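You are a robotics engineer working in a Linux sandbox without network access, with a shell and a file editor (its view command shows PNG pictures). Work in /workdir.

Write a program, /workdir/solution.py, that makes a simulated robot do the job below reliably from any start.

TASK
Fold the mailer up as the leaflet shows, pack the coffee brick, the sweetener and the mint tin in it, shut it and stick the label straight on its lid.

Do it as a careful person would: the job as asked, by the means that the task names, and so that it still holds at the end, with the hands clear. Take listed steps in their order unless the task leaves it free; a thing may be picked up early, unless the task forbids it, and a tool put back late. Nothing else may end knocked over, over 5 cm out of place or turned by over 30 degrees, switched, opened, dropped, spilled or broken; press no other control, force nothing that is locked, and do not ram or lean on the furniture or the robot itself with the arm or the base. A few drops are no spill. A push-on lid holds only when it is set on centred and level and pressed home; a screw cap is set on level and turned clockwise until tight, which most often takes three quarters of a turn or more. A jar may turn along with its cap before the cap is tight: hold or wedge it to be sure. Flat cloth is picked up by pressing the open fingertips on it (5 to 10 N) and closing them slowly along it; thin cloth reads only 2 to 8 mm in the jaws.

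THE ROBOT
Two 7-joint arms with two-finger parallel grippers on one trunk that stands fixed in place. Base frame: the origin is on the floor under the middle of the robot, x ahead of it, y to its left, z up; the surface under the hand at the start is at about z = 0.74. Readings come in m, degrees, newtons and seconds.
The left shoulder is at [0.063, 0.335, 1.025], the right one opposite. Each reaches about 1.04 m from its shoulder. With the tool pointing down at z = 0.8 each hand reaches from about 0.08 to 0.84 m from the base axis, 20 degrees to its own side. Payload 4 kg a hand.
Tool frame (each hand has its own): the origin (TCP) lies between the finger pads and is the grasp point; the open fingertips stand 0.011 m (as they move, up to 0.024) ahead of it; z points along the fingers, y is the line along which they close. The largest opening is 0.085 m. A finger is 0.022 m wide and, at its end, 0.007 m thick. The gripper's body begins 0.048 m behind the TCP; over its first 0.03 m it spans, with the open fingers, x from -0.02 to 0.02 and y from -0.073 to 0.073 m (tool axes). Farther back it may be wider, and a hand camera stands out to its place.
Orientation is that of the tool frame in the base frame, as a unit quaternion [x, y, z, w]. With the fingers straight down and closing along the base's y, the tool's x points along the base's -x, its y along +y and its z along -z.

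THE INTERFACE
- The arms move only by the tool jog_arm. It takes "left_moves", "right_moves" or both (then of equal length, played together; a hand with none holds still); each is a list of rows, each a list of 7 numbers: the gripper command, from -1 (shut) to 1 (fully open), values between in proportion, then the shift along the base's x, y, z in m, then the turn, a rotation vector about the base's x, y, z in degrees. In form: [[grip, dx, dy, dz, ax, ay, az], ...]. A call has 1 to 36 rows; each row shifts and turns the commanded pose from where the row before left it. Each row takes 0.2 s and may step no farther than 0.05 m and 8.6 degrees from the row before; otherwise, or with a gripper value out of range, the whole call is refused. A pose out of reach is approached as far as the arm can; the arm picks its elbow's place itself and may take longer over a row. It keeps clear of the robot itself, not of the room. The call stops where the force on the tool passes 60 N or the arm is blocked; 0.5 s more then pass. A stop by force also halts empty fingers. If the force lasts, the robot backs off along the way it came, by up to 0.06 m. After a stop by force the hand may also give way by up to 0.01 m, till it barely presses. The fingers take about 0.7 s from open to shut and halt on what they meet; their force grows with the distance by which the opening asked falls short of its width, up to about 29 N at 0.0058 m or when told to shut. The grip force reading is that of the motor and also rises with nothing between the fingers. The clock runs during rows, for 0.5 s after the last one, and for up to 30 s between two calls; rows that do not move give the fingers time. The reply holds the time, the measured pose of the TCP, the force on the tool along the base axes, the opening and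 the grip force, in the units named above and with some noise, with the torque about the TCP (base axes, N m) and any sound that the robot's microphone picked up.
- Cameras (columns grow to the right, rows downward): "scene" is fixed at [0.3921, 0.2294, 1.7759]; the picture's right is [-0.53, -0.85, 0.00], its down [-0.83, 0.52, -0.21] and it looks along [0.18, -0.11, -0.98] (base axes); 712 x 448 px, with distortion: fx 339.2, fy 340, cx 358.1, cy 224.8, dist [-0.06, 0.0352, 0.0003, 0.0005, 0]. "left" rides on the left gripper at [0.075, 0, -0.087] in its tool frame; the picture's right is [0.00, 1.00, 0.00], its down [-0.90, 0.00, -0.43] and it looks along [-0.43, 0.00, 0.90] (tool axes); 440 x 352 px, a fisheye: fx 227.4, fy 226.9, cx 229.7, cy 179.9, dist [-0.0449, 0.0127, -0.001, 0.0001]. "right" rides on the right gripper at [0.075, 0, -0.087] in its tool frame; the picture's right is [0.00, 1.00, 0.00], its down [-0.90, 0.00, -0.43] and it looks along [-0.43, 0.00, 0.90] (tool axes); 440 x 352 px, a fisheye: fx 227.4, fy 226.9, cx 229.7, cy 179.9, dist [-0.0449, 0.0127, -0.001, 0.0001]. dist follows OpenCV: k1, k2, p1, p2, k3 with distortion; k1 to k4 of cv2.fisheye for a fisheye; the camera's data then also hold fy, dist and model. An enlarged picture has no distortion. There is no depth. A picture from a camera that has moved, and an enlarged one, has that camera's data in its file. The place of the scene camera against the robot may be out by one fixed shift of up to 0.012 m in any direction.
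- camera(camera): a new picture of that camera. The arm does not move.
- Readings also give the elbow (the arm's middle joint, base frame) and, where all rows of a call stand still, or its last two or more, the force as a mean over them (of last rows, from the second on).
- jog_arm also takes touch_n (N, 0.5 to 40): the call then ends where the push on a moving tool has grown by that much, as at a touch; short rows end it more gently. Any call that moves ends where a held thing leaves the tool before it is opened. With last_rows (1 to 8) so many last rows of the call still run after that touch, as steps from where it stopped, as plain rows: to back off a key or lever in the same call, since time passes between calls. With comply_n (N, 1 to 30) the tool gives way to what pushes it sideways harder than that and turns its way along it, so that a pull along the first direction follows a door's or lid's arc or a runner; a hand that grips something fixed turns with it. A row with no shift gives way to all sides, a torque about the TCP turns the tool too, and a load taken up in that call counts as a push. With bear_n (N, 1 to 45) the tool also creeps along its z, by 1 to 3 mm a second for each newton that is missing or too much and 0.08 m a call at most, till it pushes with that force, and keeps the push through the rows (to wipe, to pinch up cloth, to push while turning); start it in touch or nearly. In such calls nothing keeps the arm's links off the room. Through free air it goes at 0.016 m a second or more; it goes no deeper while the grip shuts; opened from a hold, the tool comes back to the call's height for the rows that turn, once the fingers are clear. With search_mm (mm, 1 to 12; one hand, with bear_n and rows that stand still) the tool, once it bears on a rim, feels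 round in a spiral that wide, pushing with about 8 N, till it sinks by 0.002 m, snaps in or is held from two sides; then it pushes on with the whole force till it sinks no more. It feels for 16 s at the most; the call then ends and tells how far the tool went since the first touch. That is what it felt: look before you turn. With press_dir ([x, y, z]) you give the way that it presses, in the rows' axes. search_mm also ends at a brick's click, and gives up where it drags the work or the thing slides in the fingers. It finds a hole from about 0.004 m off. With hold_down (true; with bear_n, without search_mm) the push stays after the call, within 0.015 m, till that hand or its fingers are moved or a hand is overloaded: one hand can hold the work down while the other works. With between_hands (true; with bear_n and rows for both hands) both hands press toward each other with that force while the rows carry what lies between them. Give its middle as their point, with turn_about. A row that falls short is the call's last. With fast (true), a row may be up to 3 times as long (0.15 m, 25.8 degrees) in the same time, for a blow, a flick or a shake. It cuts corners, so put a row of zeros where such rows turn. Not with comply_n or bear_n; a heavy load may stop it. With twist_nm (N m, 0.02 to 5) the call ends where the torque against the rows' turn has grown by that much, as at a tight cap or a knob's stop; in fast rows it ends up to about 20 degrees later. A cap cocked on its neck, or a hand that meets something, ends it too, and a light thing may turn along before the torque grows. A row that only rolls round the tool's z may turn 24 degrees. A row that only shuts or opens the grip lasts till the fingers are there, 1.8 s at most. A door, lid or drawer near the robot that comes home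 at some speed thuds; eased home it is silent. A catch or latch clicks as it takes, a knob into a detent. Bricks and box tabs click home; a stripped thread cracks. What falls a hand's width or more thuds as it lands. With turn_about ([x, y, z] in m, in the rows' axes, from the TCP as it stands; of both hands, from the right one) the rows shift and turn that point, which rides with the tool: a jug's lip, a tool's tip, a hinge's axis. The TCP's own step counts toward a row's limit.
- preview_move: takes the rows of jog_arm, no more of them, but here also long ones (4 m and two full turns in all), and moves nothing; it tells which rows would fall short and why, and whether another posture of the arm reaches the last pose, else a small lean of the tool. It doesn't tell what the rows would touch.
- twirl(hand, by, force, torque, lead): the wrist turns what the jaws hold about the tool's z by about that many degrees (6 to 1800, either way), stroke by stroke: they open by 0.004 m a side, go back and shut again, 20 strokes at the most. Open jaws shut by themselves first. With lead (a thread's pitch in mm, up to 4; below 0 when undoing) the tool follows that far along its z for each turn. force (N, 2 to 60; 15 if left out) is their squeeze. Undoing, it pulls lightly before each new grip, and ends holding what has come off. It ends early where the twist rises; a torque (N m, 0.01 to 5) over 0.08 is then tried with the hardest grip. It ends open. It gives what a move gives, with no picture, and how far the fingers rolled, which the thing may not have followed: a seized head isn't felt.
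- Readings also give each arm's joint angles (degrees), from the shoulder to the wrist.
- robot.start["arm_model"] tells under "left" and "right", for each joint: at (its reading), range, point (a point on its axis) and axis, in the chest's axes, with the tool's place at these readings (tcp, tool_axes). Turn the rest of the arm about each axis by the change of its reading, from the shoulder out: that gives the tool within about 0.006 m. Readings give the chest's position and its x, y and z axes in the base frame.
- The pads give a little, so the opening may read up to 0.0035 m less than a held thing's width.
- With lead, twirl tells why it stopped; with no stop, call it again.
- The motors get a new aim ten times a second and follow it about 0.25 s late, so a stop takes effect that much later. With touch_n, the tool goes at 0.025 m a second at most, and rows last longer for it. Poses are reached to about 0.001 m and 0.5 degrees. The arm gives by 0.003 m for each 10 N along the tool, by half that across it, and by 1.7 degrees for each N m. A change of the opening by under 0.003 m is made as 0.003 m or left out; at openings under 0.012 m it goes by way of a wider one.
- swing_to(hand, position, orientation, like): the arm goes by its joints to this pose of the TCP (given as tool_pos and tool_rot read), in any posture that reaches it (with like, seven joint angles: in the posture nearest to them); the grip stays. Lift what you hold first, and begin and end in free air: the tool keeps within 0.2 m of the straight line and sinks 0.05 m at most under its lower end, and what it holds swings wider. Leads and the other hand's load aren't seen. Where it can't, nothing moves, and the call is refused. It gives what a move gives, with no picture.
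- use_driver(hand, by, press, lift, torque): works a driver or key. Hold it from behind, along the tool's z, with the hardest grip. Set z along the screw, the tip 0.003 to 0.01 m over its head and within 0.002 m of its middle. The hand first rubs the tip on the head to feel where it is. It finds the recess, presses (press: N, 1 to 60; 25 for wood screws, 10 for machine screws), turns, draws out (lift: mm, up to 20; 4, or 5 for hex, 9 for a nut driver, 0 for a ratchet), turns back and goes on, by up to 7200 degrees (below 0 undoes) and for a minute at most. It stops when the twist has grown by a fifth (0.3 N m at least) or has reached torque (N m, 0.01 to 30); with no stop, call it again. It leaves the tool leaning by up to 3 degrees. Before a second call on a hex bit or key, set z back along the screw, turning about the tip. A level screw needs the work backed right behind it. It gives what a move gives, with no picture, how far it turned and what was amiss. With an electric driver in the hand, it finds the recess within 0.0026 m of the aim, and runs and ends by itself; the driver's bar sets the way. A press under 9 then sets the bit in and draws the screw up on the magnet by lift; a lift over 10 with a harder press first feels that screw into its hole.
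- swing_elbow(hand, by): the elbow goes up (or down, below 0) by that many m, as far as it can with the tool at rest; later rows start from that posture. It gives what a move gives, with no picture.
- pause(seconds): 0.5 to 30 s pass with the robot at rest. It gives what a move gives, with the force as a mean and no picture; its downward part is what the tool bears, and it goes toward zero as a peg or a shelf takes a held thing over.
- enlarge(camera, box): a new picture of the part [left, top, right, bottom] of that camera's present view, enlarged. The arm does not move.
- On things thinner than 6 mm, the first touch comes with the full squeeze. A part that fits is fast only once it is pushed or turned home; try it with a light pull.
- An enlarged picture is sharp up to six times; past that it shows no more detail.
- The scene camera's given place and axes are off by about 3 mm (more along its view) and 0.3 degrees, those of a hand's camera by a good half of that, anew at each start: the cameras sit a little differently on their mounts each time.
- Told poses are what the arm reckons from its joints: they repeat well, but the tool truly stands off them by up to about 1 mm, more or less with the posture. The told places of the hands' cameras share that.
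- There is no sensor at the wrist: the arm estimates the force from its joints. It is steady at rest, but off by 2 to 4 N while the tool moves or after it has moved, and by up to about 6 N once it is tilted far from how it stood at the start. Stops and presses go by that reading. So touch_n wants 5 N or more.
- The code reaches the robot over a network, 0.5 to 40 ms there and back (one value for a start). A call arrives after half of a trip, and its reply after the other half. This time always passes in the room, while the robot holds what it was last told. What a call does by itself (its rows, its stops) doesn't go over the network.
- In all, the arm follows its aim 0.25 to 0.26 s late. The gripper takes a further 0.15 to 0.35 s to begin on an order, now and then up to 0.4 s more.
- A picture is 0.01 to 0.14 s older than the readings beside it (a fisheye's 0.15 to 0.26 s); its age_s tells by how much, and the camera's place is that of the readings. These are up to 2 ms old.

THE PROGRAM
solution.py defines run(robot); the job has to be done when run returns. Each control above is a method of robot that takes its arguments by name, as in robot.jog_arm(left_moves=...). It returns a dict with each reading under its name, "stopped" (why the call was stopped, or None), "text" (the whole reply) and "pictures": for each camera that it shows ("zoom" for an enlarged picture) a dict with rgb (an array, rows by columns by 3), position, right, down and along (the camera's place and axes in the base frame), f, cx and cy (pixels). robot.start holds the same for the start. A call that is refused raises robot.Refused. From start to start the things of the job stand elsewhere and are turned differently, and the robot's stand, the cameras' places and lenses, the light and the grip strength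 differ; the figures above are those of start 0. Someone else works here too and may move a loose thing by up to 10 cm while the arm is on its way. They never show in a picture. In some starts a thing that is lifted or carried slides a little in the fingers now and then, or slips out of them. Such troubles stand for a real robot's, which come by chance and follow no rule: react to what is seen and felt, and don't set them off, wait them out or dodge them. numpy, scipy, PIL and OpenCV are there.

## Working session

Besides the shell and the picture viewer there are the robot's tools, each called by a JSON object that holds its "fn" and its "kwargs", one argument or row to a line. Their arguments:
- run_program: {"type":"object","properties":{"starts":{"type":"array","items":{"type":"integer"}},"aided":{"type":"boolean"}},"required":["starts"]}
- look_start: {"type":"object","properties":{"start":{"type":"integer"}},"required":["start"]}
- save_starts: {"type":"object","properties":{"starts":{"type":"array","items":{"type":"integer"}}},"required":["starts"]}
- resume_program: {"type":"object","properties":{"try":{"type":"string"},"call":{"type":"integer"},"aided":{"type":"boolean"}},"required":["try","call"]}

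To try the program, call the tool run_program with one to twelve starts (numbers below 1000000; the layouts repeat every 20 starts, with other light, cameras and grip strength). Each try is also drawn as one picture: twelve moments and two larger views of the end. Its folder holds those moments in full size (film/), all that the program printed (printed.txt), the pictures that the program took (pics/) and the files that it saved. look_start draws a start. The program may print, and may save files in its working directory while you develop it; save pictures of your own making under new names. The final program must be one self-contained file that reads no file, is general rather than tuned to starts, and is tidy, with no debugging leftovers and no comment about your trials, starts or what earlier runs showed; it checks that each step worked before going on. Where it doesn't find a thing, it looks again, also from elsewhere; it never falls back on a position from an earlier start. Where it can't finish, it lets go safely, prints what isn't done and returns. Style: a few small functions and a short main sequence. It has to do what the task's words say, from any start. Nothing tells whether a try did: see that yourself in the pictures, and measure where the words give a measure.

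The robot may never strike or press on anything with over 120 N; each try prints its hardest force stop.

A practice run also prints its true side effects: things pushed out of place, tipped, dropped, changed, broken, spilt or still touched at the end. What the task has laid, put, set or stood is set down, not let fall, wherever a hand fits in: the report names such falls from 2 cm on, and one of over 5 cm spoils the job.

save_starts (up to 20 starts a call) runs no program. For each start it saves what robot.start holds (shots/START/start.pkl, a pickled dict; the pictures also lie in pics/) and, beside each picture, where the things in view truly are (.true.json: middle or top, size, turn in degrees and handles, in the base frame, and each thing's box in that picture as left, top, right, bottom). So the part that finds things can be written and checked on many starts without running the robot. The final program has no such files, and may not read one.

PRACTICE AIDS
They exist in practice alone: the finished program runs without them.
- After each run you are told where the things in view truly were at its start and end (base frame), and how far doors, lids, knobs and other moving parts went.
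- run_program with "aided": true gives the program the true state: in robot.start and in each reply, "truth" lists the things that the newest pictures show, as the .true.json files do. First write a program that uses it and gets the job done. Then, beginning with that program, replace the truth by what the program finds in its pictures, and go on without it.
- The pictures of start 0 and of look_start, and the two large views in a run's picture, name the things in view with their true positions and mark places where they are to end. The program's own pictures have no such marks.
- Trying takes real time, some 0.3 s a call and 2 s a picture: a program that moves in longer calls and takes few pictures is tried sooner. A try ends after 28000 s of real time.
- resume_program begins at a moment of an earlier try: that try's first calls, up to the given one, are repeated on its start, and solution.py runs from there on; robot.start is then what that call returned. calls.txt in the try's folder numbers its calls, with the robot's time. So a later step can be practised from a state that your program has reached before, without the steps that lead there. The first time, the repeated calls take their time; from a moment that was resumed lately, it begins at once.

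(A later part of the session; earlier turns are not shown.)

View /workdir/runs/092_start35/film.png

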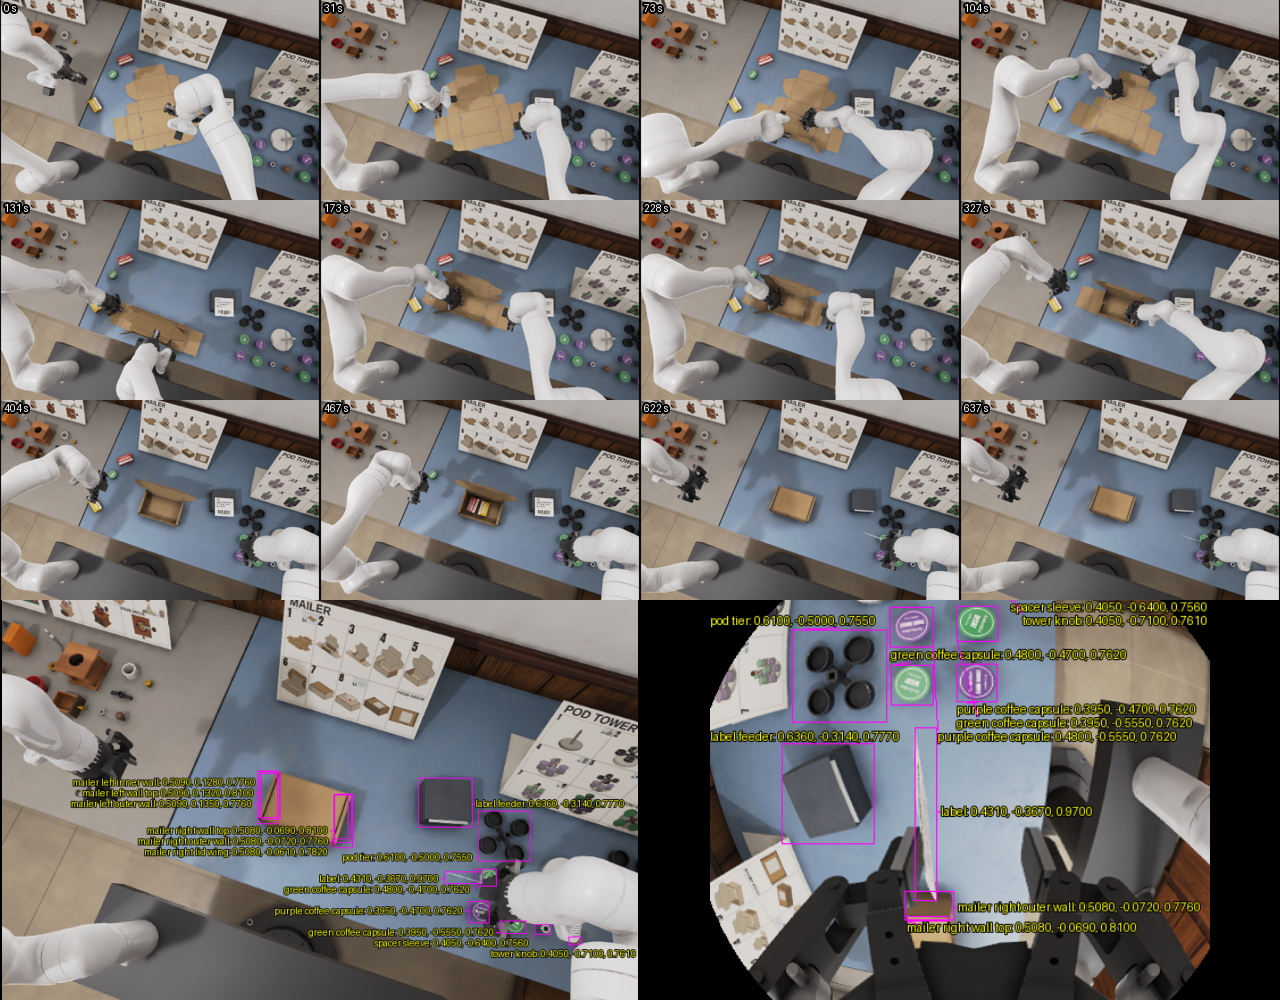

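```bash
cd /workdir; for s in 36 41 46 40; do echo "## $s"; awk '/^== /{p=($2==26||$2==25)} p' runs/092_start$s/log.txt | grep -v "swing\|,29[01] e\|,27[01] e\|sees" | cut -c1-190; done
```

```text
## 36
== 25 fold_wing right #256 t=525
   STOP #257 stopped in row 4 (right hand): the held thing left the tool; the commanded pose is now the measured one
    . #258 t=534 l 132,-16,142 e1,-1,0 F1,1,-1 o60.3 j21,33,33,106,-56,66,-48 | r 240,41,200 e0,1,-0 F0,1,-1 o0.0 j-51,63,-72,89,6,57,86
   TEXT #259 left hand SHORT: row 1
   TEXT #260 right hand SHORT: row 1
  look29 #263 t=538 509,32,-90 err -0.9,-1.5,0.3 q=2.07 bw=89 fw=90 lbe=90 lfe=90 liw=100 llw=89 low=90 lwt=80 tf=66
    . #264 t=540 l 103,-16,68 e1,-1,0 F-1,1,1 o60.3 j18,40,22,109,-62,54,-43
    . #265 t=542 l 101,-16,66 e-1,1,19 F2,-2,35 o64.1 j16,40,21,109,-63,54,-41
    . #266 t=543 l 101,-16,66 e2,3,18 F6,-2,33 o64.4 j17,40,21,110,-63,54,-41
    . #268 t=554 r 219,-19,189 e-1,1,-1 F2,0,-0 o0.0 j-4,30,19,118,-70,70,145
  look30 #271 t=554 509,30,-90 err -0.9,-2.0,-0.3 q=1.50 bw=88 fw=90 liw=100 llw=89 low=90 lwt=80 rlw=89 rwt=89 tf=66
== 26 shut_lid  #271 t=554
    . #272 t=560 r 230,0,269 e-0,0,-1 F-0,0,0 o84.4 j50,29,56,82,-24,82,-85
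   TEXT #273 right hand SHORT: row 1
    . #275 t=576 r 0,-35,114 e0,0,-1 F-0,-0,0 o84.4 j51,49,29,68,-27,78,-111
   STOP #276 stopped in row 4 (left hand): the held thing left the tool; the commanded pose is now the measured one
    . #277 t=579 l 191,-19,170 e1,1,0 F-1,1,-0 o61.2 j-0,35,23,104,-56,77,-37 | r 231,-20,200 e1,-0,0 F-1,1,-1 o84.4 j41,25,36,94,-16,66,-92
  look31 #280 t=579 507,30,-91 err -1.3,0.3,0.3 q=1.52 liw=100 llw=89 low=90 lwt=80 lid=46 rfe=90 riw=90 rlw=89 row=90 rwt=89 tf=58
  FAILED
  look32 #289 t=597 506,30,-91 err -1.6,0.1,0.4 q=0.93 liw=100 llw=89 low=90 lwt=80 tf=58
== 26 shut_lid  #289 t=597
   TEXT #291 left hand SHORT: row 1
  look33 #294 t=601 506,30,-91 err -1.9,-0.1,-0.1 q=1.91 bw=91 fw=90 liw=100 llw=89 low=90 lwt=80 lid=46 rlw=89 rwt=89 tf=58
    . #295 t=602 l 101,-15,68 e-1,-0,0 F-0,1,2 o60.3 j-10,40,-19,108,-34,36,-66
    . #296 t=604 l 103,-15,64 e1,2,17 F3,-2,35 o64.1 j-11,42,-20,108,-35,35,-64
    . #297 t=606 l 102,-15,63 e3,4,15 F6,-3,33 o66.4 j-12,41,-21,109,-35,34,-63
    . #299 t=620 r -0,-35,116 e-0,-0,1 F0,-0,-0 o82.4 j23,50,-30,68,16,74,-142
   STOP #300 stopped in row 4 (left hand): the held thing left the tool; the commanded pose is now the measured one
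    . #301 t=623 l 190,-20,170 e0,0,0 F-0,0,-0 o60.9 j-30,36,-20,102,-38,61,-53 | r 230,-20,200 e0,-0,-0 F-0,-1,-1 o82.4 j-5,26,-32,94,15,65,-122
  look34 #304 t=623 506,28,-91 err -1.9,-1.3,0.1 q=1.80 fw=89 liw=100 llw=89 low=90 lwt=79 lid=91 riw=90 rlw=89 row=90 rwt=89
## 41
== 25 fold_wing right #237 t=519
   STOP #238 stopped in row 4 (right hand): the held thing left the tool; the commanded pose is now the measured one
    . #239 t=528 l 131,-15,142 e-0,0,0 F-0,-1,-2 o60.5 j22,33,34,106,-56,66,-49 | r 240,40,200 e-0,0,-0 F-1,0,0 o0.0 j-51,67,-77,88,13,59,79
   TEXT #240 left hand SHORT: row 1
   TEXT #241 right hand SHORT: row 1
  look27 #244 t=532 511,33,-90 err 0.2,0.7,0.5 q=2.57 bw=89 fw=90 lbe=90 lfe=90 liw=87 llw=89 low=90 lwt=92 rwt=90 tf=67
    . #245 t=534 l 102,-16,68 e1,-1,-0 F-1,-2,-2 o60.5 j18,40,23,109,-62,55,-43
    . #246 t=535 l 101,-15,65 e-1,2,18 F1,-4,30 o62.4 j17,41,22,109,-64,55,-40
    . #247 t=536 l 101,-16,65 e3,3,18 F6,-5,33 o62.8 j17,40,22,110,-64,54,-40
    . #249 t=547 r 218,-21,190 e-2,-1,-0 F-2,-2,-1 o0.0 j-9,29,11,118,-69,66,143
  look28 #252 t=547 511,32,-90 err -0.2,-0.4,-0.1 q=2.29 bw=88 fw=90 liw=87 llw=89 low=90 lwt=92 rlw=89 rwt=90 tf=67
== 26 shut_lid  #252 t=547
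   TEXT #254 right hand SHORT: row 1
   STOP #255 stopped in row 36 (right hand): the held thing left the tool; the commanded pose is now the measured one
    . #256 t=571 r -1,-36,116 e-1,-1,1 F-2,-2,1 o84.8 j52,49,30,68,-28,79,-111
   STOP #257 stopped in row 4 (left hand): the held thing left the tool; the commanded pose is now the measured one
    . #258 t=574 l 190,-20,171 e-0,-0,1 F-1,-2,-2 o60.1 j-1,35,24,104,-56,78,-37 | r 230,-20,200 e0,0,-0 F-3,-0,2 o84.4 j42,26,37,94,-17,66,-91
   TEXT #259 right hand SHORT: row 1
  look29 #262 t=575 508,27,-92 err -0.1,1.0,0.7 q=1.48 liw=88 llw=89 low=90 lwt=92 lid=35 riw=90 rlw=89 row=90 rwt=89 tf=67
  FAILED
    . #267 t=587 r 411,-92,269 e-0,-0,-1 F0,0,0 o84.4 j21,6,34,103,-4,72,-76
  look30 #271 t=592 507,27,-93 err -0.7,0.8,0.2 q=1.00 liw=88 llw=89 low=90 lwt=92 rlw=89 tf=67
== 26 shut_lid  #271 t=592
   TEXT #273 left hand SHORT: row 1
  look31 #276 t=596 507,27,-92 err -0.8,0.8,0.9 q=1.55 bw=91 fw=90 liw=88 llw=89 low=90 lwt=92 lid=35 rlw=89 rwt=89 tf=67
    . #277 t=598 l 101,-15,68 e-0,-0,-0 F-1,-2,-1 o60.1 j-10,41,-19,106,-32,38,-66
    . #278 t=600 l 101,-15,65 e-1,2,18 F1,-5,35 o62.8 j-11,42,-20,105,-32,38,-65
    . #279 t=601 l 100,-16,65 e2,3,16 F6,-4,31 o62.8 j-10,42,-20,106,-33,36,-65
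    . #281 t=614 r 1,-36,116 e1,-1,1 F-1,-1,-1 o84.4 j23,50,-30,68,16,74,-142
   STOP #282 stopped in row 4 (left hand): the held thing left the tool; the commanded pose is now the measured one
    . #283 t=617 l 190,-20,170 e0,0,0 F-2,-2,-2 o60.5 j-29,37,-20,100,-36,62,-54 | r 230,-20,200 e-0,-0,-0 F1,-2,1 o84.4 j-6,26,-33,94,15,65,-123
  look32 #286 t=617 505,25,-93 err -1.4,-0.2,-0.4 q=1.52 fw=89 liw=88 llw=89 low=90 lwt=91 lid=91 riw=90 rlw=89 row=90 rwt=89
## 46
== 25 fold_wing right #241 t=544
   STOP #242 stopped in row 4 (right hand): the held thing left the tool; the commanded pose is now the measured one
    . #243 t=553 l 132,-15,142 e0,0,0 F-0,-3,4 o60.3 j22,33,34,106,-56,66,-48 | r 240,41,200 e-0,1,0 F-3,1,-0 o0.0 j-52,66,-76,88,11,58,81
   TEXT #244 left hand SHORT: row 1
   TEXT #245 right hand SHORT: row 1
  look27 #248 t=557 510,32,-90 err -0.1,-0.7,0.1 q=2.54 bw=89 fw=90 lbe=90 lfe=90 liw=87 llw=89 low=90 lwt=92 rwt=88 tf=66
    . #249 t=559 l 101,-15,68 e-0,0,0 F1,-2,5 o60.3 j18,40,23,109,-62,55,-43
    . #250 t=561 l 102,-14,64 e-0,3,17 F3,-5,36 o62.9 j17,41,22,109,-64,55,-40
    . #251 t=562 l 102,-15,64 e3,4,18 F7,-5,37 o63.1 j17,40,22,110,-64,54,-40
    . #253 t=572 r 220,-20,190 e-0,0,-0 F-1,1,-0 o0.0 j-7,29,15,118,-70,67,144
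  look28 #256 t=572 511,31,-90 err 0.9,-0.9,0.1 q=2.04 bw=88 fw=90 liw=87 llw=89 low=90 lwt=92 rlw=89 rwt=88 tf=66
== 26 shut_lid  #256 t=572
   TEXT #258 right hand SHORT: row 1
   STOP #260 stopped in row 4 (right hand): the held thing left the tool; the commanded pose is now the measured one
    . #261 t=596 r -1,-35,115 e-1,-0,0 F-1,0,1 o84.8 j46,48,19,67,-20,76,-116
   STOP #262 stopped in row 5 (left hand): the held thing left the tool; the commanded pose is now the measured one
    . #263 t=600 l 190,-20,171 e0,0,1 F-0,-3,3 o60.1 j-0,35,24,104,-56,77,-37 | r 230,-20,200 e-0,-0,0 F-1,-0,-0 o84.4 j34,24,25,93,-11,65,-96
  look29 #266 t=600 505,26,-92 err -0.8,-0.2,0.1 q=1.16 liw=87 llw=89 low=90 lwt=92 lid=35 riw=92 rlw=89 row=90 rwt=88 tf=67
  FAILED
  look30 #275 t=616 505,25,-92 err -1.2,-1.0,-0.3 q=0.61 llw=89 low=90 lwt=92 rlw=89 tf=67
== 26 shut_lid  #275 t=616
   TEXT #277 left hand SHORT: row 1
  look31 #280 t=621 505,26,-92 err -1.3,-0.4,0.0 q=1.34 bw=91 fw=90 liw=87 llw=89 low=90 lwt=92 lid=35 rlw=89 rwt=88 tf=67
    . #281 t=623 l 102,-15,68 e0,-0,-0 F-1,-2,3 o60.1 j-9,41,-19,106,-33,38,-66
    . #282 t=625 l 104,-15,64 e1,2,17 F3,-3,35 o62.4 j-11,42,-20,106,-34,37,-64
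    . #283 t=625 l 103,-15,64 e3,3,16 F7,-4,35 o62.9 j-11,42,-20,107,-34,37,-64
    . #285 t=639 r -1,-36,116 e-1,-1,1 F-2,-1,-1 o84.4 j23,49,-29,69,15,74,-142
   STOP #286 stopped in row 4 (left hand): the held thing left the tool; the commanded pose is now the measured one
    . #287 t=642 l 190,-20,170 e-0,0,-0 F-1,-0,3 o59.6 j-29,36,-20,101,-37,62,-54 | r 230,-20,200 e0,0,-0 F-2,-0,-0 o84.4 j-6,25,-32,95,15,64,-123
  look32 #290 t=642 505,22,-92 err -0.6,-1.7,-0.2 q=1.73 fw=89 liw=88 llw=89 low=90 lwt=92 lid=91 riw=92 rlw=89 row=90 rwt=87 tf=89
## 40
== 25 fold_wing right #236 t=534
   STOP #237 stopped in row 4 (right hand): the held thing left the tool; the commanded pose is now the measured one
    . #238 t=543 l 132,-16,142 e1,-1,1 F0,0,-1 o59.6 j26,34,40,106,-58,69,-46 | r 241,40,199 e1,-0,-1 F2,-1,1 o0.0 j-49,60,-66,88,-1,58,92
   TEXT #239 left hand SHORT: row 1
   TEXT #240 right hand SHORT: row 1
  look26 #243 t=547 512,32,-90 err 2.0,-0.0,0.2 q=2.14 bw=89 fw=90 lbe=90 lfe=90 liw=87 llw=89 low=90 lwt=93 rwt=91 tf=66
    . #244 t=549 l 102,-15,68 e1,-0,0 F1,-1,0 o59.6 j12,39,13,109,-58,50,-46
    . #245 t=550 l 104,-15,64 e1,2,17 F3,-4,32 o62.8 j10,40,12,109,-59,49,-43
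    . #246 t=551 l 104,-16,63 e5,3,16 F9,-4,33 o63.6 j10,39,12,110,-60,49,-44
    . #248 t=561 r 221,-20,189 e1,-0,-1 F2,-0,-1 o0.0 j-3,30,20,118,-71,70,145
  look27 #251 t=561 514,29,-89 err 1.2,-1.1,0.0 q=1.86 bw=89 fw=90 liw=87 llw=89 low=90 lwt=92 rlw=89 rwt=91 tf=66
== 26 shut_lid  #251 t=561
   TEXT #253 right hand SHORT: row 1
    . #255 t=584 r 1,-36,115 e1,-1,0 F2,-1,2 o84.4 j46,48,19,67,-20,76,-115
   STOP #256 stopped in row 4 (left hand): the held thing left the tool; the commanded pose is now the measured one
    . #257 t=587 l 190,-20,170 e-0,-0,0 F-0,0,1 o59.6 j-6,33,15,105,-54,72,-40 | r 230,-20,200 e0,-0,-0 F2,-2,2 o84.4 j33,25,25,92,-11,65,-94
  look28 #260 t=587 513,28,-89 err 0.6,0.4,-0.0 q=1.68 fw=89 liw=87 llw=89 low=90 lwt=92 lid=91 rfe=90 riw=88 rlw=89 row=90 rwt=91
```

```bash
cd /workdir; for s in 24 36 45; do echo "## $s"; awk '/^== /{p=($2==21)} p' runs/092_start$s/log.txt | grep -v "swing\|,29[01] e\|,27[01] e\|sees\|TEXT" | cut -c1-130; done;  echo "## 47"; awk '/^== /{p=($2==20||$2==21||$2==22)} p' runs/092_start47/log.txt | grep -v "swing\|,29[01] e\|,27[01] e\|sees\|TEXT" | cut -c1-130
```

```text
## 24
== 21 pack mint tin #262 t=593
    . #263 t=596 l 280,-40,151 e0,-0,1 F0,2,-1 o80.9 j58,37,82,114,-41,66,-50 | r 397,-80,269 e-1,-1,-1 F-1,1,-2 o0.0 j-1,6,9,103,
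   MOVED coffee brick 473,54,754 -> 473,72,754 -1.0 0
   MOVED sweetener 701,287,750 -> 473,9,753 1.0 0
  look28 #267 t=598 471,20,-89 err -0.6,0.2,0.1 q=1.86 fw=91 liw=86 low=90 lwt=93 tf=25
  good mint tin 789,345 err -2.0,0.4,-13.0
    . #270 t=604 l 319,324,131 e-0,0,1 F1,1,-1 o80.9 j-12,56,-7,50,-13,61,57
  good mint tin 795,348 err 4.0,3.4,66.0
    . #272 t=609 l 321,330,50 e-1,0,2 F1,4,-0 o0.0 j-12,62,-8,53,-12,53,59
  FAILED
    . #274 t=613 r 397,-80,289 e-1,-1,-1 F-1,1,-4 o0.0 j-1,5,9,100,-1,75,-80
    . #277 t=621 r 398,-80,269 e-1,-1,-1 F-1,1,-1 o0.0 j-1,6,9,103,-1,71,-80
   MOVED mint tin 791,345,750 -> 721,305,750 156.0 0
  look29 #281 t=623 471,20,-89 err -0.7,0.3,0.1 q=2.21 liw=86 low=90 lwt=93
== 21 pack mint tin #281 t=623
  look30 #285 t=626 471,20,-89 err -0.6,0.2,0.1 q=1.36 fw=91 liw=86 low=90 lwt=93 tf=25
  good mint tin 718,304 err -3.5,-1.1,68.0
    . #288 t=629 l 279,251,130 e-0,-0,-0 F-0,0,-1 o80.0 j-5,58,-22,44,18,81,-101
  good mint tin 722,307 err 1.0,1.9,69.0
    . #291 t=635 l 282,256,49 e0,0,1 F-0,1,-3 o51.3 j-2,61,-9,49,9,70,-97
    . #292 t=637 l 266,1,49 e1,1,1 F-1,2,-0 o51.3 j-2,34,-11,112,10,36,-107
    . #293 t=640 l -64,-3,52 e1,1,0 F-1,2,0 o51.3 j37,47,-10,81,9,53,-140
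    . #294 t=642 l -65,-4,25 e-0,0,0 F-0,3,1 o51.3 j37,49,-9,82,9,50,-140
    . #295 t=644 l -48,-4,11 e-1,0,2 F-2,0,3 o51.3 j36,49,-9,85,9,46,-139
    . #296 t=647 l -48,-39,130 e-0,0,0 F0,3,1 o57.1 j38,37,-9,85,6,59,-140
## 36
== 21 pack mint tin #193 t=425
    . #194 t=428 l 280,-41,151 e-0,-1,1 F-0,1,-0 o80.3 j65,31,60,107,-31,61,-82 | r 261,-73,269 e-1,1,-1 F-1,0,-0 o0.0 j-9,6,-0,10
   MOVED coffee brick 476,-83,754 -> 476,-64,754 177.0 0
   MOVED sweetener 755,311,750 -> 477,-127,753 0.0 0
  look22 #198 t=430 472,-118,-89 err -1.0,0.5,0.5 q=1.50 liw=99 low=90 lwt=80 rwt=90 tf=24
  good mint tin 558,313 err 2.0,-1.9,-31.0
    . #201 t=433 l 431,89,130 e1,-1,-0 F-1,0,0 o80.3 j23,37,35,90,-23,61,-73
  good mint tin 555,310 err -1.0,-4.9,-53.0
    . #204 t=439 l 427,86,49 e1,-1,1 F0,0,-0 o0.0 j18,42,25,95,-23,48,-73
  FAILED
    . #206 t=442 r 261,-73,289 e-1,1,-1 F-1,0,0 o0.0 j-9,6,-0,100,-0,75,-82
    . #209 t=448 r 261,-74,269 e-1,1,-1 F-0,-0,2 o0.0 j-9,6,-0,102,-0,71,-82
   MOVED mint tin 556,315,751 -> 477,344,751 -113.0 0
  look23 #213 t=450 472,-117,-90 err -0.9,0.6,0.4 q=1.32 riw=90 row=90 rwt=90 tf=24
== 21 pack mint tin #213 t=450
  look24 #217 t=453 472,-118,-90 err -1.0,0.4,0.4 q=1.50 liw=99 low=90 lwt=80 rwt=90 tf=24
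  good mint tin None mint tin: None
  good mint tin 476,345 err -1.5,0.6,-41.0
    . #223 t=461 l 462,7,131 e-0,0,1 F0,1,1 o80.0 j-18,27,-22,105,12,51,-100
  good mint tin 474,343 err -3.0,-0.9,66.0
    . #225 t=466 l 460,5,48 e-0,-0,-0 F-2,1,1 o51.3 j-14,35,-18,110,16,38,-104
    . #226 t=468 l 265,0,48 e-0,0,-0 F-1,1,0 o51.3 j12,38,-17,103,16,41,-129
    . #227 t=471 l -65,-4,52 e-0,0,-0 F-0,1,1 o51.3 j46,61,-14,51,13,70,-148
    . #228 t=472 l -65,-4,26 e0,0,1 F-1,-0,-1 o51.3 j46,62,-14,52,13,67,-148
    . #229 t=474 l -47,-4,11 e-0,0,2 F-1,-1,3 o51.3 j44,62,-15,57,14,63,-148
    . #230 t=476 l -47,-39,131 e1,-0,1 F0,1,-1 o57.7 j46,51,-16,57,13,74,-150
## 45
== 21 pack mint tin #197 t=450
    . #198 t=454 l 281,-40,151 e1,0,1 F-1,0,1 o79.9 j60,42,86,112,-45,71,-47 | r 379,-75,269 e-1,-0,-1 F-0,-1,-0 o0.0 j-6,6,2,103,
   MOVED coffee brick 479,34,754 -> 479,54,754 176.0 0
   MOVED sweetener 299,313,750 -> 477,-9,753 179.0 0
  look22 #202 t=456 474,0,-90 err 0.7,-1.0,0.2 q=1.57 liw=86 low=90 lwt=93 tf=23
  good mint tin 685,243 err 0.0,-1.5,65.0
    . #205 t=459 l 243,212,130 e1,-0,-0 F-1,-0,-0 o79.9 j20,54,32,54,-26,78,-84
  good mint tin 682,240 err -3.0,-4.5,-70.0
    . #208 t=465 l 240,209,49 e1,0,1 F-1,1,-1 o0.0 j18,57,24,61,-22,66,-85
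  FAILED
    . #210 t=469 r 379,-75,289 e-1,-0,-1 F1,-0,-1 o0.0 j-6,5,2,100,-0,75,-81
    . #213 t=476 r 379,-75,269 e-1,-0,-1 F1,0,-0 o0.0 j-6,6,2,103,-1,71,-81
   MOVED mint tin 685,244,750 -> 724,281,750 113.0 0
  look23 #217 t=478 474,-0,-90 err 0.7,-1.0,0.4 q=1.57 lwt=93
== 21 pack mint tin #217 t=478
  look24 #221 t=481 474,0,-90 err 0.8,-1.0,0.1 q=1.57 liw=86 low=90 lwt=93 tf=23
  good mint tin 722,280 err -2.0,-1.0,20.0
    . #224 t=484 l 280,248,130 e0,-1,0 F-0,1,-0 o80.4 j-2,59,-21,41,18,82,-102
  good mint tin 724,277 err -0.5,-4.0,60.0
    . #227 t=490 l 277,249,49 e-0,-1,1 F-0,1,-0 o51.2 j1,62,-11,48,10,71,-99
    . #228 t=493 l 266,-1,48 e1,-1,0 F-1,2,-0 o51.2 j2,34,-10,110,10,36,-108
    . #229 t=496 l -66,-5,52 e-1,-1,0 F0,-0,0 o51.2 j38,48,-10,78,9,55,-141
    . #230 t=497 l -64,-5,25 e1,-1,0 F-0,0,0 o51.2 j39,50,-10,79,10,51,-141
    . #231 t=498 l -46,-5,11 e1,-1,2 F-0,1,3 o51.2 j38,50,-9,82,10,48,-140
    . #232 t=501 l -46,-40,131 e0,-1,1 F-0,1,0 o57.5 j39,38,-11,82,8,60,-141
## 47
== 20 pack sweetener #179 t=422
    . #180 t=430 l 279,-41,150 e-1,-1,-0 F-2,-0,-2 o80.0 j27,19,21,111,-9,51,-92 | r 362,-79,269 e-0,-0,-1 F-1,1,1 o0.0 j-3,6,7,10
   MOVED coffee brick 428,335,751 -> 475,17,754 -180.0 0
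  look20 #183 t=430 475,-17,-90 err 1.7,0.3,-0.5 q=1.36 fw=91 liw=86 low=90 lwt=93 tf=24
  good sweetener 669,254 err -1.0,-5.6,5.0
  good mint tin 309,293 err 4.0,0.9,60.0
    . #186 t=436 l 269,197,131 e-1,0,1 F-0,0,0 o80.0 j-14,40,-22,85,-1,40,45
  good sweetener 668,260 err -2.5,0.4,-2.0
    . #188 t=441 l 274,195,48 e-1,-0,0 F-0,-0,-0 o46.0 j-16,49,-23,87,-0,33,55
    . #189 t=443 l 264,0,48 e-1,0,-0 F-1,-1,-1 o45.1 j25,28,12,133,-22,-2,6
   STOP #190 stopped in row 9 (left hand): the held thing left the tool; the commanded pose is now the measured one
    . #191 t=447 l -32,2,52 e-0,0,0 F-0,0,-2 o0.0 j80,48,44,100,-29,30,-27
  FAILED
    . #194 t=454 l 397,-72,269 e-0,-0,-1 F-3,1,-2 o0.0 j58,17,85,104,-18,75,-59
    . #196 t=460 r 362,-78,269 e-0,-0,-1 F0,0,2 o0.0 j-3,6,7,102,-1,72,-80
   MOVED sweetener 670,260,750 -> 453,82,822 -179.0 3
  look21 #200 t=463 474,-18,-90 err 1.1,-0.6,-0.6 q=1.54 row=90 rwt=92
== 20 pack sweetener #200 t=463
  look22 #204 t=466 475,-17,-90 err 1.8,-0.2,-0.6 q=1.21 fw=91 low=90 lwt=93 tf=21
  good sweetener 482,70 err 29.0,-12.1,-1.0
  good mint tin 309,293 err 4.0,0.9,-78.0
== 21 pack mint tin #206 t=466
  look23 #210 t=470 475,-17,-89 err 1.8,-0.2,-0.4 q=1.18 fw=91 low=90 lwt=93 tf=21
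  good mint tin 308,293 err 2.5,0.9,-8.0
    . #213 t=477 l 312,-163,130 e1,1,0 F-1,-1,-0 o80.0 j-64,62,-97,124,43,70,66
  good mint tin 309,294 err 4.0,2.4,-71.0
    . #216 t=485 l 313,-161,49 e0,1,1 F-1,-2,-1 o50.8 j-28,31,-19,129,-12,36,140
    . #217 t=487 l 265,1,48 e-0,1,0 F-1,-0,-1 o50.8 j-15,37,-14,112,-23,36,113
    . #218 t=490 l -65,-3,52 e0,1,0 F-0,1,-2 o50.8 j29,44,-10,94,-21,32,72
    . #219 t=491 l -65,-4,25 e0,0,0 F-1,1,-0 o50.8 j29,47,-9,94,-23,29,74
    . #220 t=493 l -47,-3,11 e0,1,2 F-1,-1,3 o50.8 j26,48,-11,97,-23,26,77
    . #221 t=495 l -46,-39,130 e0,0,0 F0,0,-0 o56.4 j30,32,-9,98,-20,38,68
== 22 place_for_lid  #221 t=495
   MOVED sweetener 453,82,822 -> 455,58,783 -180.0 59
   MOVED mint tin 305,292,750 -> 470,-67,753 -73.0 0
  look24 #226 t=502 473,-16,-89 err 0.0,0.3,0.5 q=1.50 bw=90 fw=90 lfe=90 liw=87 lwt=93 riw=88 row=90 rwt=92 tf=21
    . #227 t=506 r 45,-67,36 e-0,0,1 F1,0,2 o2.9 j26,38,-17,106,17,38,-143
    . #228 t=509 r 45,-66,131 e0,1,1 F0,-2,0 o60.0 j27,36,-20,89,14,58,-141
```

```bash
cd /workdir; awk '/^== /{p=($2>=7&&$2<=9)} p' runs/092_start54/log.txt | cut -c1-170; echo; awk '/^== /{p=($2==18||$2==17||$2==16)} p' runs/092_start51/log.txt | grep -v "swing\|,29[01] e\|,27[01] e\|TEXT" | cut -c1-190 | head -24; echo; awk '/^== /{p=($2==2)} p' runs/092_start49/log.txt | cut -c1-170 | head -16
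```

```text
== 7 place_for_side right #78 t=146
  good coffee brick 690,208 err -1.5,-2.7,0.0
  good sweetener 600,308 err 2.5,-1.7,-2.0
  good mint tin 790,165 err -0.5,-0.7,19.0
    . #80 t=152 l 44,-67,141 e-1,1,1 F-1,-0,2 o60.4 j54,23,8,107,-4,51,-132 | r 360,16,270 e-0,-1,-0 F1,2,-0 o0.0 j7,6,17,103,-2,72,-79
  look12 #83 t=152 396,-20,-92 err -0.4,-1.7,-0.2 q=1.03 bw=87 fw=87 lbe=-17 lfe=-29 rfe=-29 tf=21
    . #84 t=156 l 44,-66,36 e-1,1,1 F0,-1,0 o2.8 j52,34,6,114,-7,33,-130
    . #85 t=160 l 44,-67,130 e-1,-0,0 F-0,-1,0 o60.4 j44,30,9,96,-6,54,-123
== 8 fold_ears right #85 t=160
    . #86 t=163 l 54,-5,115 e-1,0,0 F0,-1,0 o0.0 j-2,36,-24,104,-28,36,-85 | r 231,-32,130 e1,-2,0 F1,0,1 o0.0 j20,24,10,107,-6,50,-97
  look13 #89 t=163 492,-5,-90 err -0.3,-2.3,0.2 q=0.97 bw=83 fw=88 lbe=-17 lfe=-28 tf=21
    . #90 t=164 l 23,-5,14 e-2,0,0 F-1,1,0 o0.0 j1,50,-26,105,-30,21,-79
    . #91 t=166 l 24,-6,8 e-2,1,15 F5,-4,30 o0.0 j0,51,-27,106,-30,19,-78
    . #92 t=166 l 25,-6,8 e-5,5,17 F-3,0,29 o0.0 j-1,51,-28,107,-31,18,-77
    . #95 t=190 r 199,0,130 e-1,0,-0 F3,1,1 o0.0 j32,29,23,100,-14,53,-93
  look14 #98 t=190 492,-6,-90 err -0.3,-2.7,0.1 q=0.63 bw=78 fw=80 lbe=-17 lfe=-28 rbe=83 rfe=89
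  sees True 0.0 0.0 -0.0 | -0.1 -0.1 -0.1 | 0.3 0.3 0.3 |
  sees True 0.1 0.6 0.5 | -0.0 0.3 0.0 | 0.0 0.1 0.0 |
== 9 square_walls right #98 t=190
    . #100 t=204 r 249,-19,180 e-1,1,-0 F-1,1,0 o0.0 j10,22,17,103,-26,61,-69

== 16 crease_inner_wall left #141 t=328
    . #142 t=329 l 263,-8,109 e-0,-0,-1 F1,0,-0 o0.0 j25,29,2,103,-1,48,-113
    . #143 t=332 l 258,-7,1 e4,1,2 F9,1,10 o0.0 j25,41,1,108,-1,31,-115
    . #144 t=336 l 244,-7,45 e8,1,-2 F8,1,0 o0.0 j28,36,2,105,-1,39,-116
    . #145 t=342 l 230,-21,111 e-5,-1,1 F-1,1,-1 o0.0 j30,29,2,103,-2,48,-118
  look18 #148 t=342 472,-109,-90 err 2.6,-0.3,-0.2 q=0.82 bw=91 fw=91 lfe=92 liw=11 lwt=66 riw=95 row=90 rwt=84
  sees True 0.1 0.1 nan nan | 0.0 0.1 0.1 0.0 | 1.1 1.0 1.0 1.0 |
== 17 raise_outer_wall left #148 t=342
    . #149 t=344 l 232,-18,109 e0,-0,-1 F-1,-0,-1 o0.0 j29,30,2,101,-2,49,-116
    . #150 t=347 l 190,-17,1 e2,1,2 F6,0,7 o0.0 j33,43,2,102,-2,35,-120
    . #151 t=351 l 166,-17,47 e-4,1,-1 F6,3,1 o0.0 j37,40,3,97,-3,44,-122
    . #152 t=356 l 227,-19,120 e-3,-1,-0 F1,-1,-2 o0.0 j31,29,4,100,-3,51,-115
  sees True 0.0 0.0 0.0 0.1 | 0.0 0.2 -0.1 0.1 | 1.0 1.0 1.0 1.0 |
== 18 roll_inner_wall left #155 t=356
    . #157 t=370 l 93,2,22 e-6,2,17 F2,-4,30 o23.6 j72,46,34,108,-25,17,-28
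   STOP #158 stopped in row 5 (right hand): the force on the tool passed its limit at 60 N (the readings are from after the
  BLOCKED stopped in row 5 (right hand): the force on the tool passed its limit at 60 N (the readings are from after the stop); the commanded pose is now the me l 94,4,12 e-0,0,0 F3,1,0 o20.
    . #160 t=381 r 26,-6,289 e-0,-1,-1 F1,3,-2 o0.0 j-1,16,-6,96,-32,68,-82
  look19 #167 t=394 477,-115,-87 err 2.1,-0.3,0.7 q=1.50 fw=91 riw=95 row=90 rwt=84 tf=23
== 18 place_for_side left #167 t=394
  good coffee brick 755,89 err -6.0,-4.0,0.0
  good sweetener 574,272 err -4.5,-5.0,1.0
  good mint tin 628,154 err 1.0,-0.5,-15.0
  look20 #172 t=398 478,-116,-87 err 2.8,-0.6,0.8 q=1.00 bw=90 fw=91 liw=98 lwt=74 riw=95 row=90 rwt=84 tf=23

== 2 crease_front_wall  #43 t=83
    . #44 t=86 l 26,-154,111 e1,-2,1 F1,0,-0 o0.0 j66,27,6,106,-4,47,-58 | r 30,46,116 e-0,1,1 F-1,-1,-1 o0.0 j9,34,4,108,-50,52,-61
  look7 #47 t=86 413,-66,-90 err -0.2,-2.5,0.1 q=0.99 
    . #48 t=88 r 0,45,14 e0,0,0 F-2,-1,-1 o0.0 j9,46,-2,110,-60,40,-48
    . #49 t=90 r 0,45,9 e-1,2,16 F2,-5,29 o0.0 j7,48,-3,110,-62,39,-45
    . #50 t=90 r 0,45,9 e-3,6,17 F-2,1,29 o0.0 j7,48,-3,111,-63,38,-44
    . #51 t=93 l 25,-149,-1 e0,-7,-0 F1,-12,3 o0.0 j63,40,4,110,-6,30,-55
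    . #52 t=97 l 26,-119,35 e1,14,0 F1,-1,-2 o0.0 j61,37,5,107,-5,36,-53
    . #53 t=98 l 26,-145,35 e0,-0,-0 F1,1,-0 o0.0 j64,36,5,110,-5,35,-56
    . #54 t=100 l 25,-149,-1 e-0,-6,0 F1,-12,1 o0.0 j63,40,4,110,-6,30,-55
    . #55 t=104 l 25,-86,46 e-0,39,0 F1,-0,-2 o0.0 j57,37,4,102,-5,40,-50
    . #56 t=106 l 25,-79,49 e-0,-1,-1 F0,1,0 o0.0 j56,37,4,102,-4,41,-49
    . #58 t=116 l 50,-130,141 e0,0,1 F1,-0,0 o0.0 j61,23,5,106,-3,51,-54
  look8 #61 t=116 414,-66,-90 err 0.2,-2.1,-0.4 q=0.91 
  sees False nan nan 1.0 1.0 | 1.0 0.8 0.8 0.9 | 0.6 0.6 nan nan |
  FAILED
```

```bash
cd /workdir; for d in runs/092_start*; do echo "$(basename $d | cut -c10-) $(awk '/^== /{k=$2} /look/{if(k>=8&&k<=11||k>=14&&k<=17) printf "%s:%s/%s ", k, $6, substr($7,3,3)}' $d/log.txt)"; done | cut -c1-220
```

```text
24 8:-2.1,-0.4,0.3/0.7 8:-1.9,-0.0,0.5/0.5 10:-5.0,1.3,0.6/0.4 14:-0.8,1.4,0.1/1.0 14:-3.3,1.1,-0.4/1.0 16:-0.5,0.9,0.0/0.8 
35 8:0.0,-0.9,-0.8/0.6 8:0.2,-0.2,-0.8/0.5 10:0.7,-1.1,-0.7/0.6 14:0.4,-2.3,-0.1/0.7 14:0.0,-1.0,-0.3/0.9 16:0.1,-0.2,-0.1/0.7 
36 8:-1.0,-1.3,-0.3/0.6 8:-1.0,-1.5,-0.3/0.5 10:-0.1,0.5,0.3/0.6 14:-1.3,-1.0,-0.2/1.1 14:-1.1,-0.4,-0.2/1.1 16:-0.4,0.1,0.5/0.8 
40 8:1.0,0.4,0.1/0.8 8:0.8,-0.5,0.2/0.5 10:-1.1,0.4,-0.2/0.5 14:0.6,0.7,-0.4/1.1 14:-0.3,0.3,-0.6/1.0 16:2.6,0.7,0.3/0.8 
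41 8:0.5,0.7,0.0/0.5 8:0.9,0.1,0.1/0.5 10:0.1,2.1,0.6/0.5 14:0.3,-0.2,-0.0/1.0 14:0.1,0.3,0.5/0.9 16:0.5,0.0,0.3/1.0 
45 8:-0.0,-0.2,-0.1/0.5 8:-0.6,-0.8,0.0/0.5 10:0.6,2.2,0.3/0.5 14:0.2,-0.4,-0.2/0.7 14:0.2,-0.0,-0.1/0.6 16:-0.4,1.1,0.2/0.7 
46 8:-0.7,-0.9,0.3/1.0 8:-0.3,-1.4,0.2/0.5 10:-0.7,1.4,0.1/0.5 14:-0.0,-1.3,-0.2/1.1 14:-1.4,-1.1,-0.2/1.0 16:1.7,-1.6,0.2/0.8 
47 8:1.2,0.3,-0.1/0.8 8:1.0,-0.2,-0.2/0.5 10:0.8,-0.9,0.2/0.6 14:0.5,-2.2,-0.3/0.7 14:0.8,-0.7,-0.3/1.3 16:1.0,-1.8,-0.1/1.0 
49 8:0.3,1.1,-0.2/0.5 8:0.5,0.9,-0.3/0.5 10:0.7,1.4,-0.4/0.5 14:0.3,1.3,-0.2/1.0 14:0.5,1.8,-0.5/0.8 16:0.3,2.3,-0.3/0.9 
50 8:0.6,0.2,-0.3/0.5 8:-0.3,-0.3,0.0/0.5 10:0.8,2.1,0.1/0.5 14:0.5,0.2,0.0/1.1 14:1.4,0.2,0.1/1.0 16:1.3,0.2,0.2/1.0 
51 8:1.4,-0.6,-0.2/0.9 8:2.2,-0.1,-0.2/0.7 10:2.4,1.0,0.3/0.7 14:2.4,-1.1,0.9/1.2 14:2.3,-1.1,0.9/1.1 16:2.6,-0.3,-0.2/0.8 
54 8:-0.3,-2.3,0.2/0.9 8:-0.3,-2.7,0.1/0.6 10:-3.3,-4.7,-1.9/0.0 10:-1.7,-1.1,-0.1/2.0 10:-1.7,-1.1,-0.1/0.0 10:-1.9,-1.3,-0.1/2.0 
```

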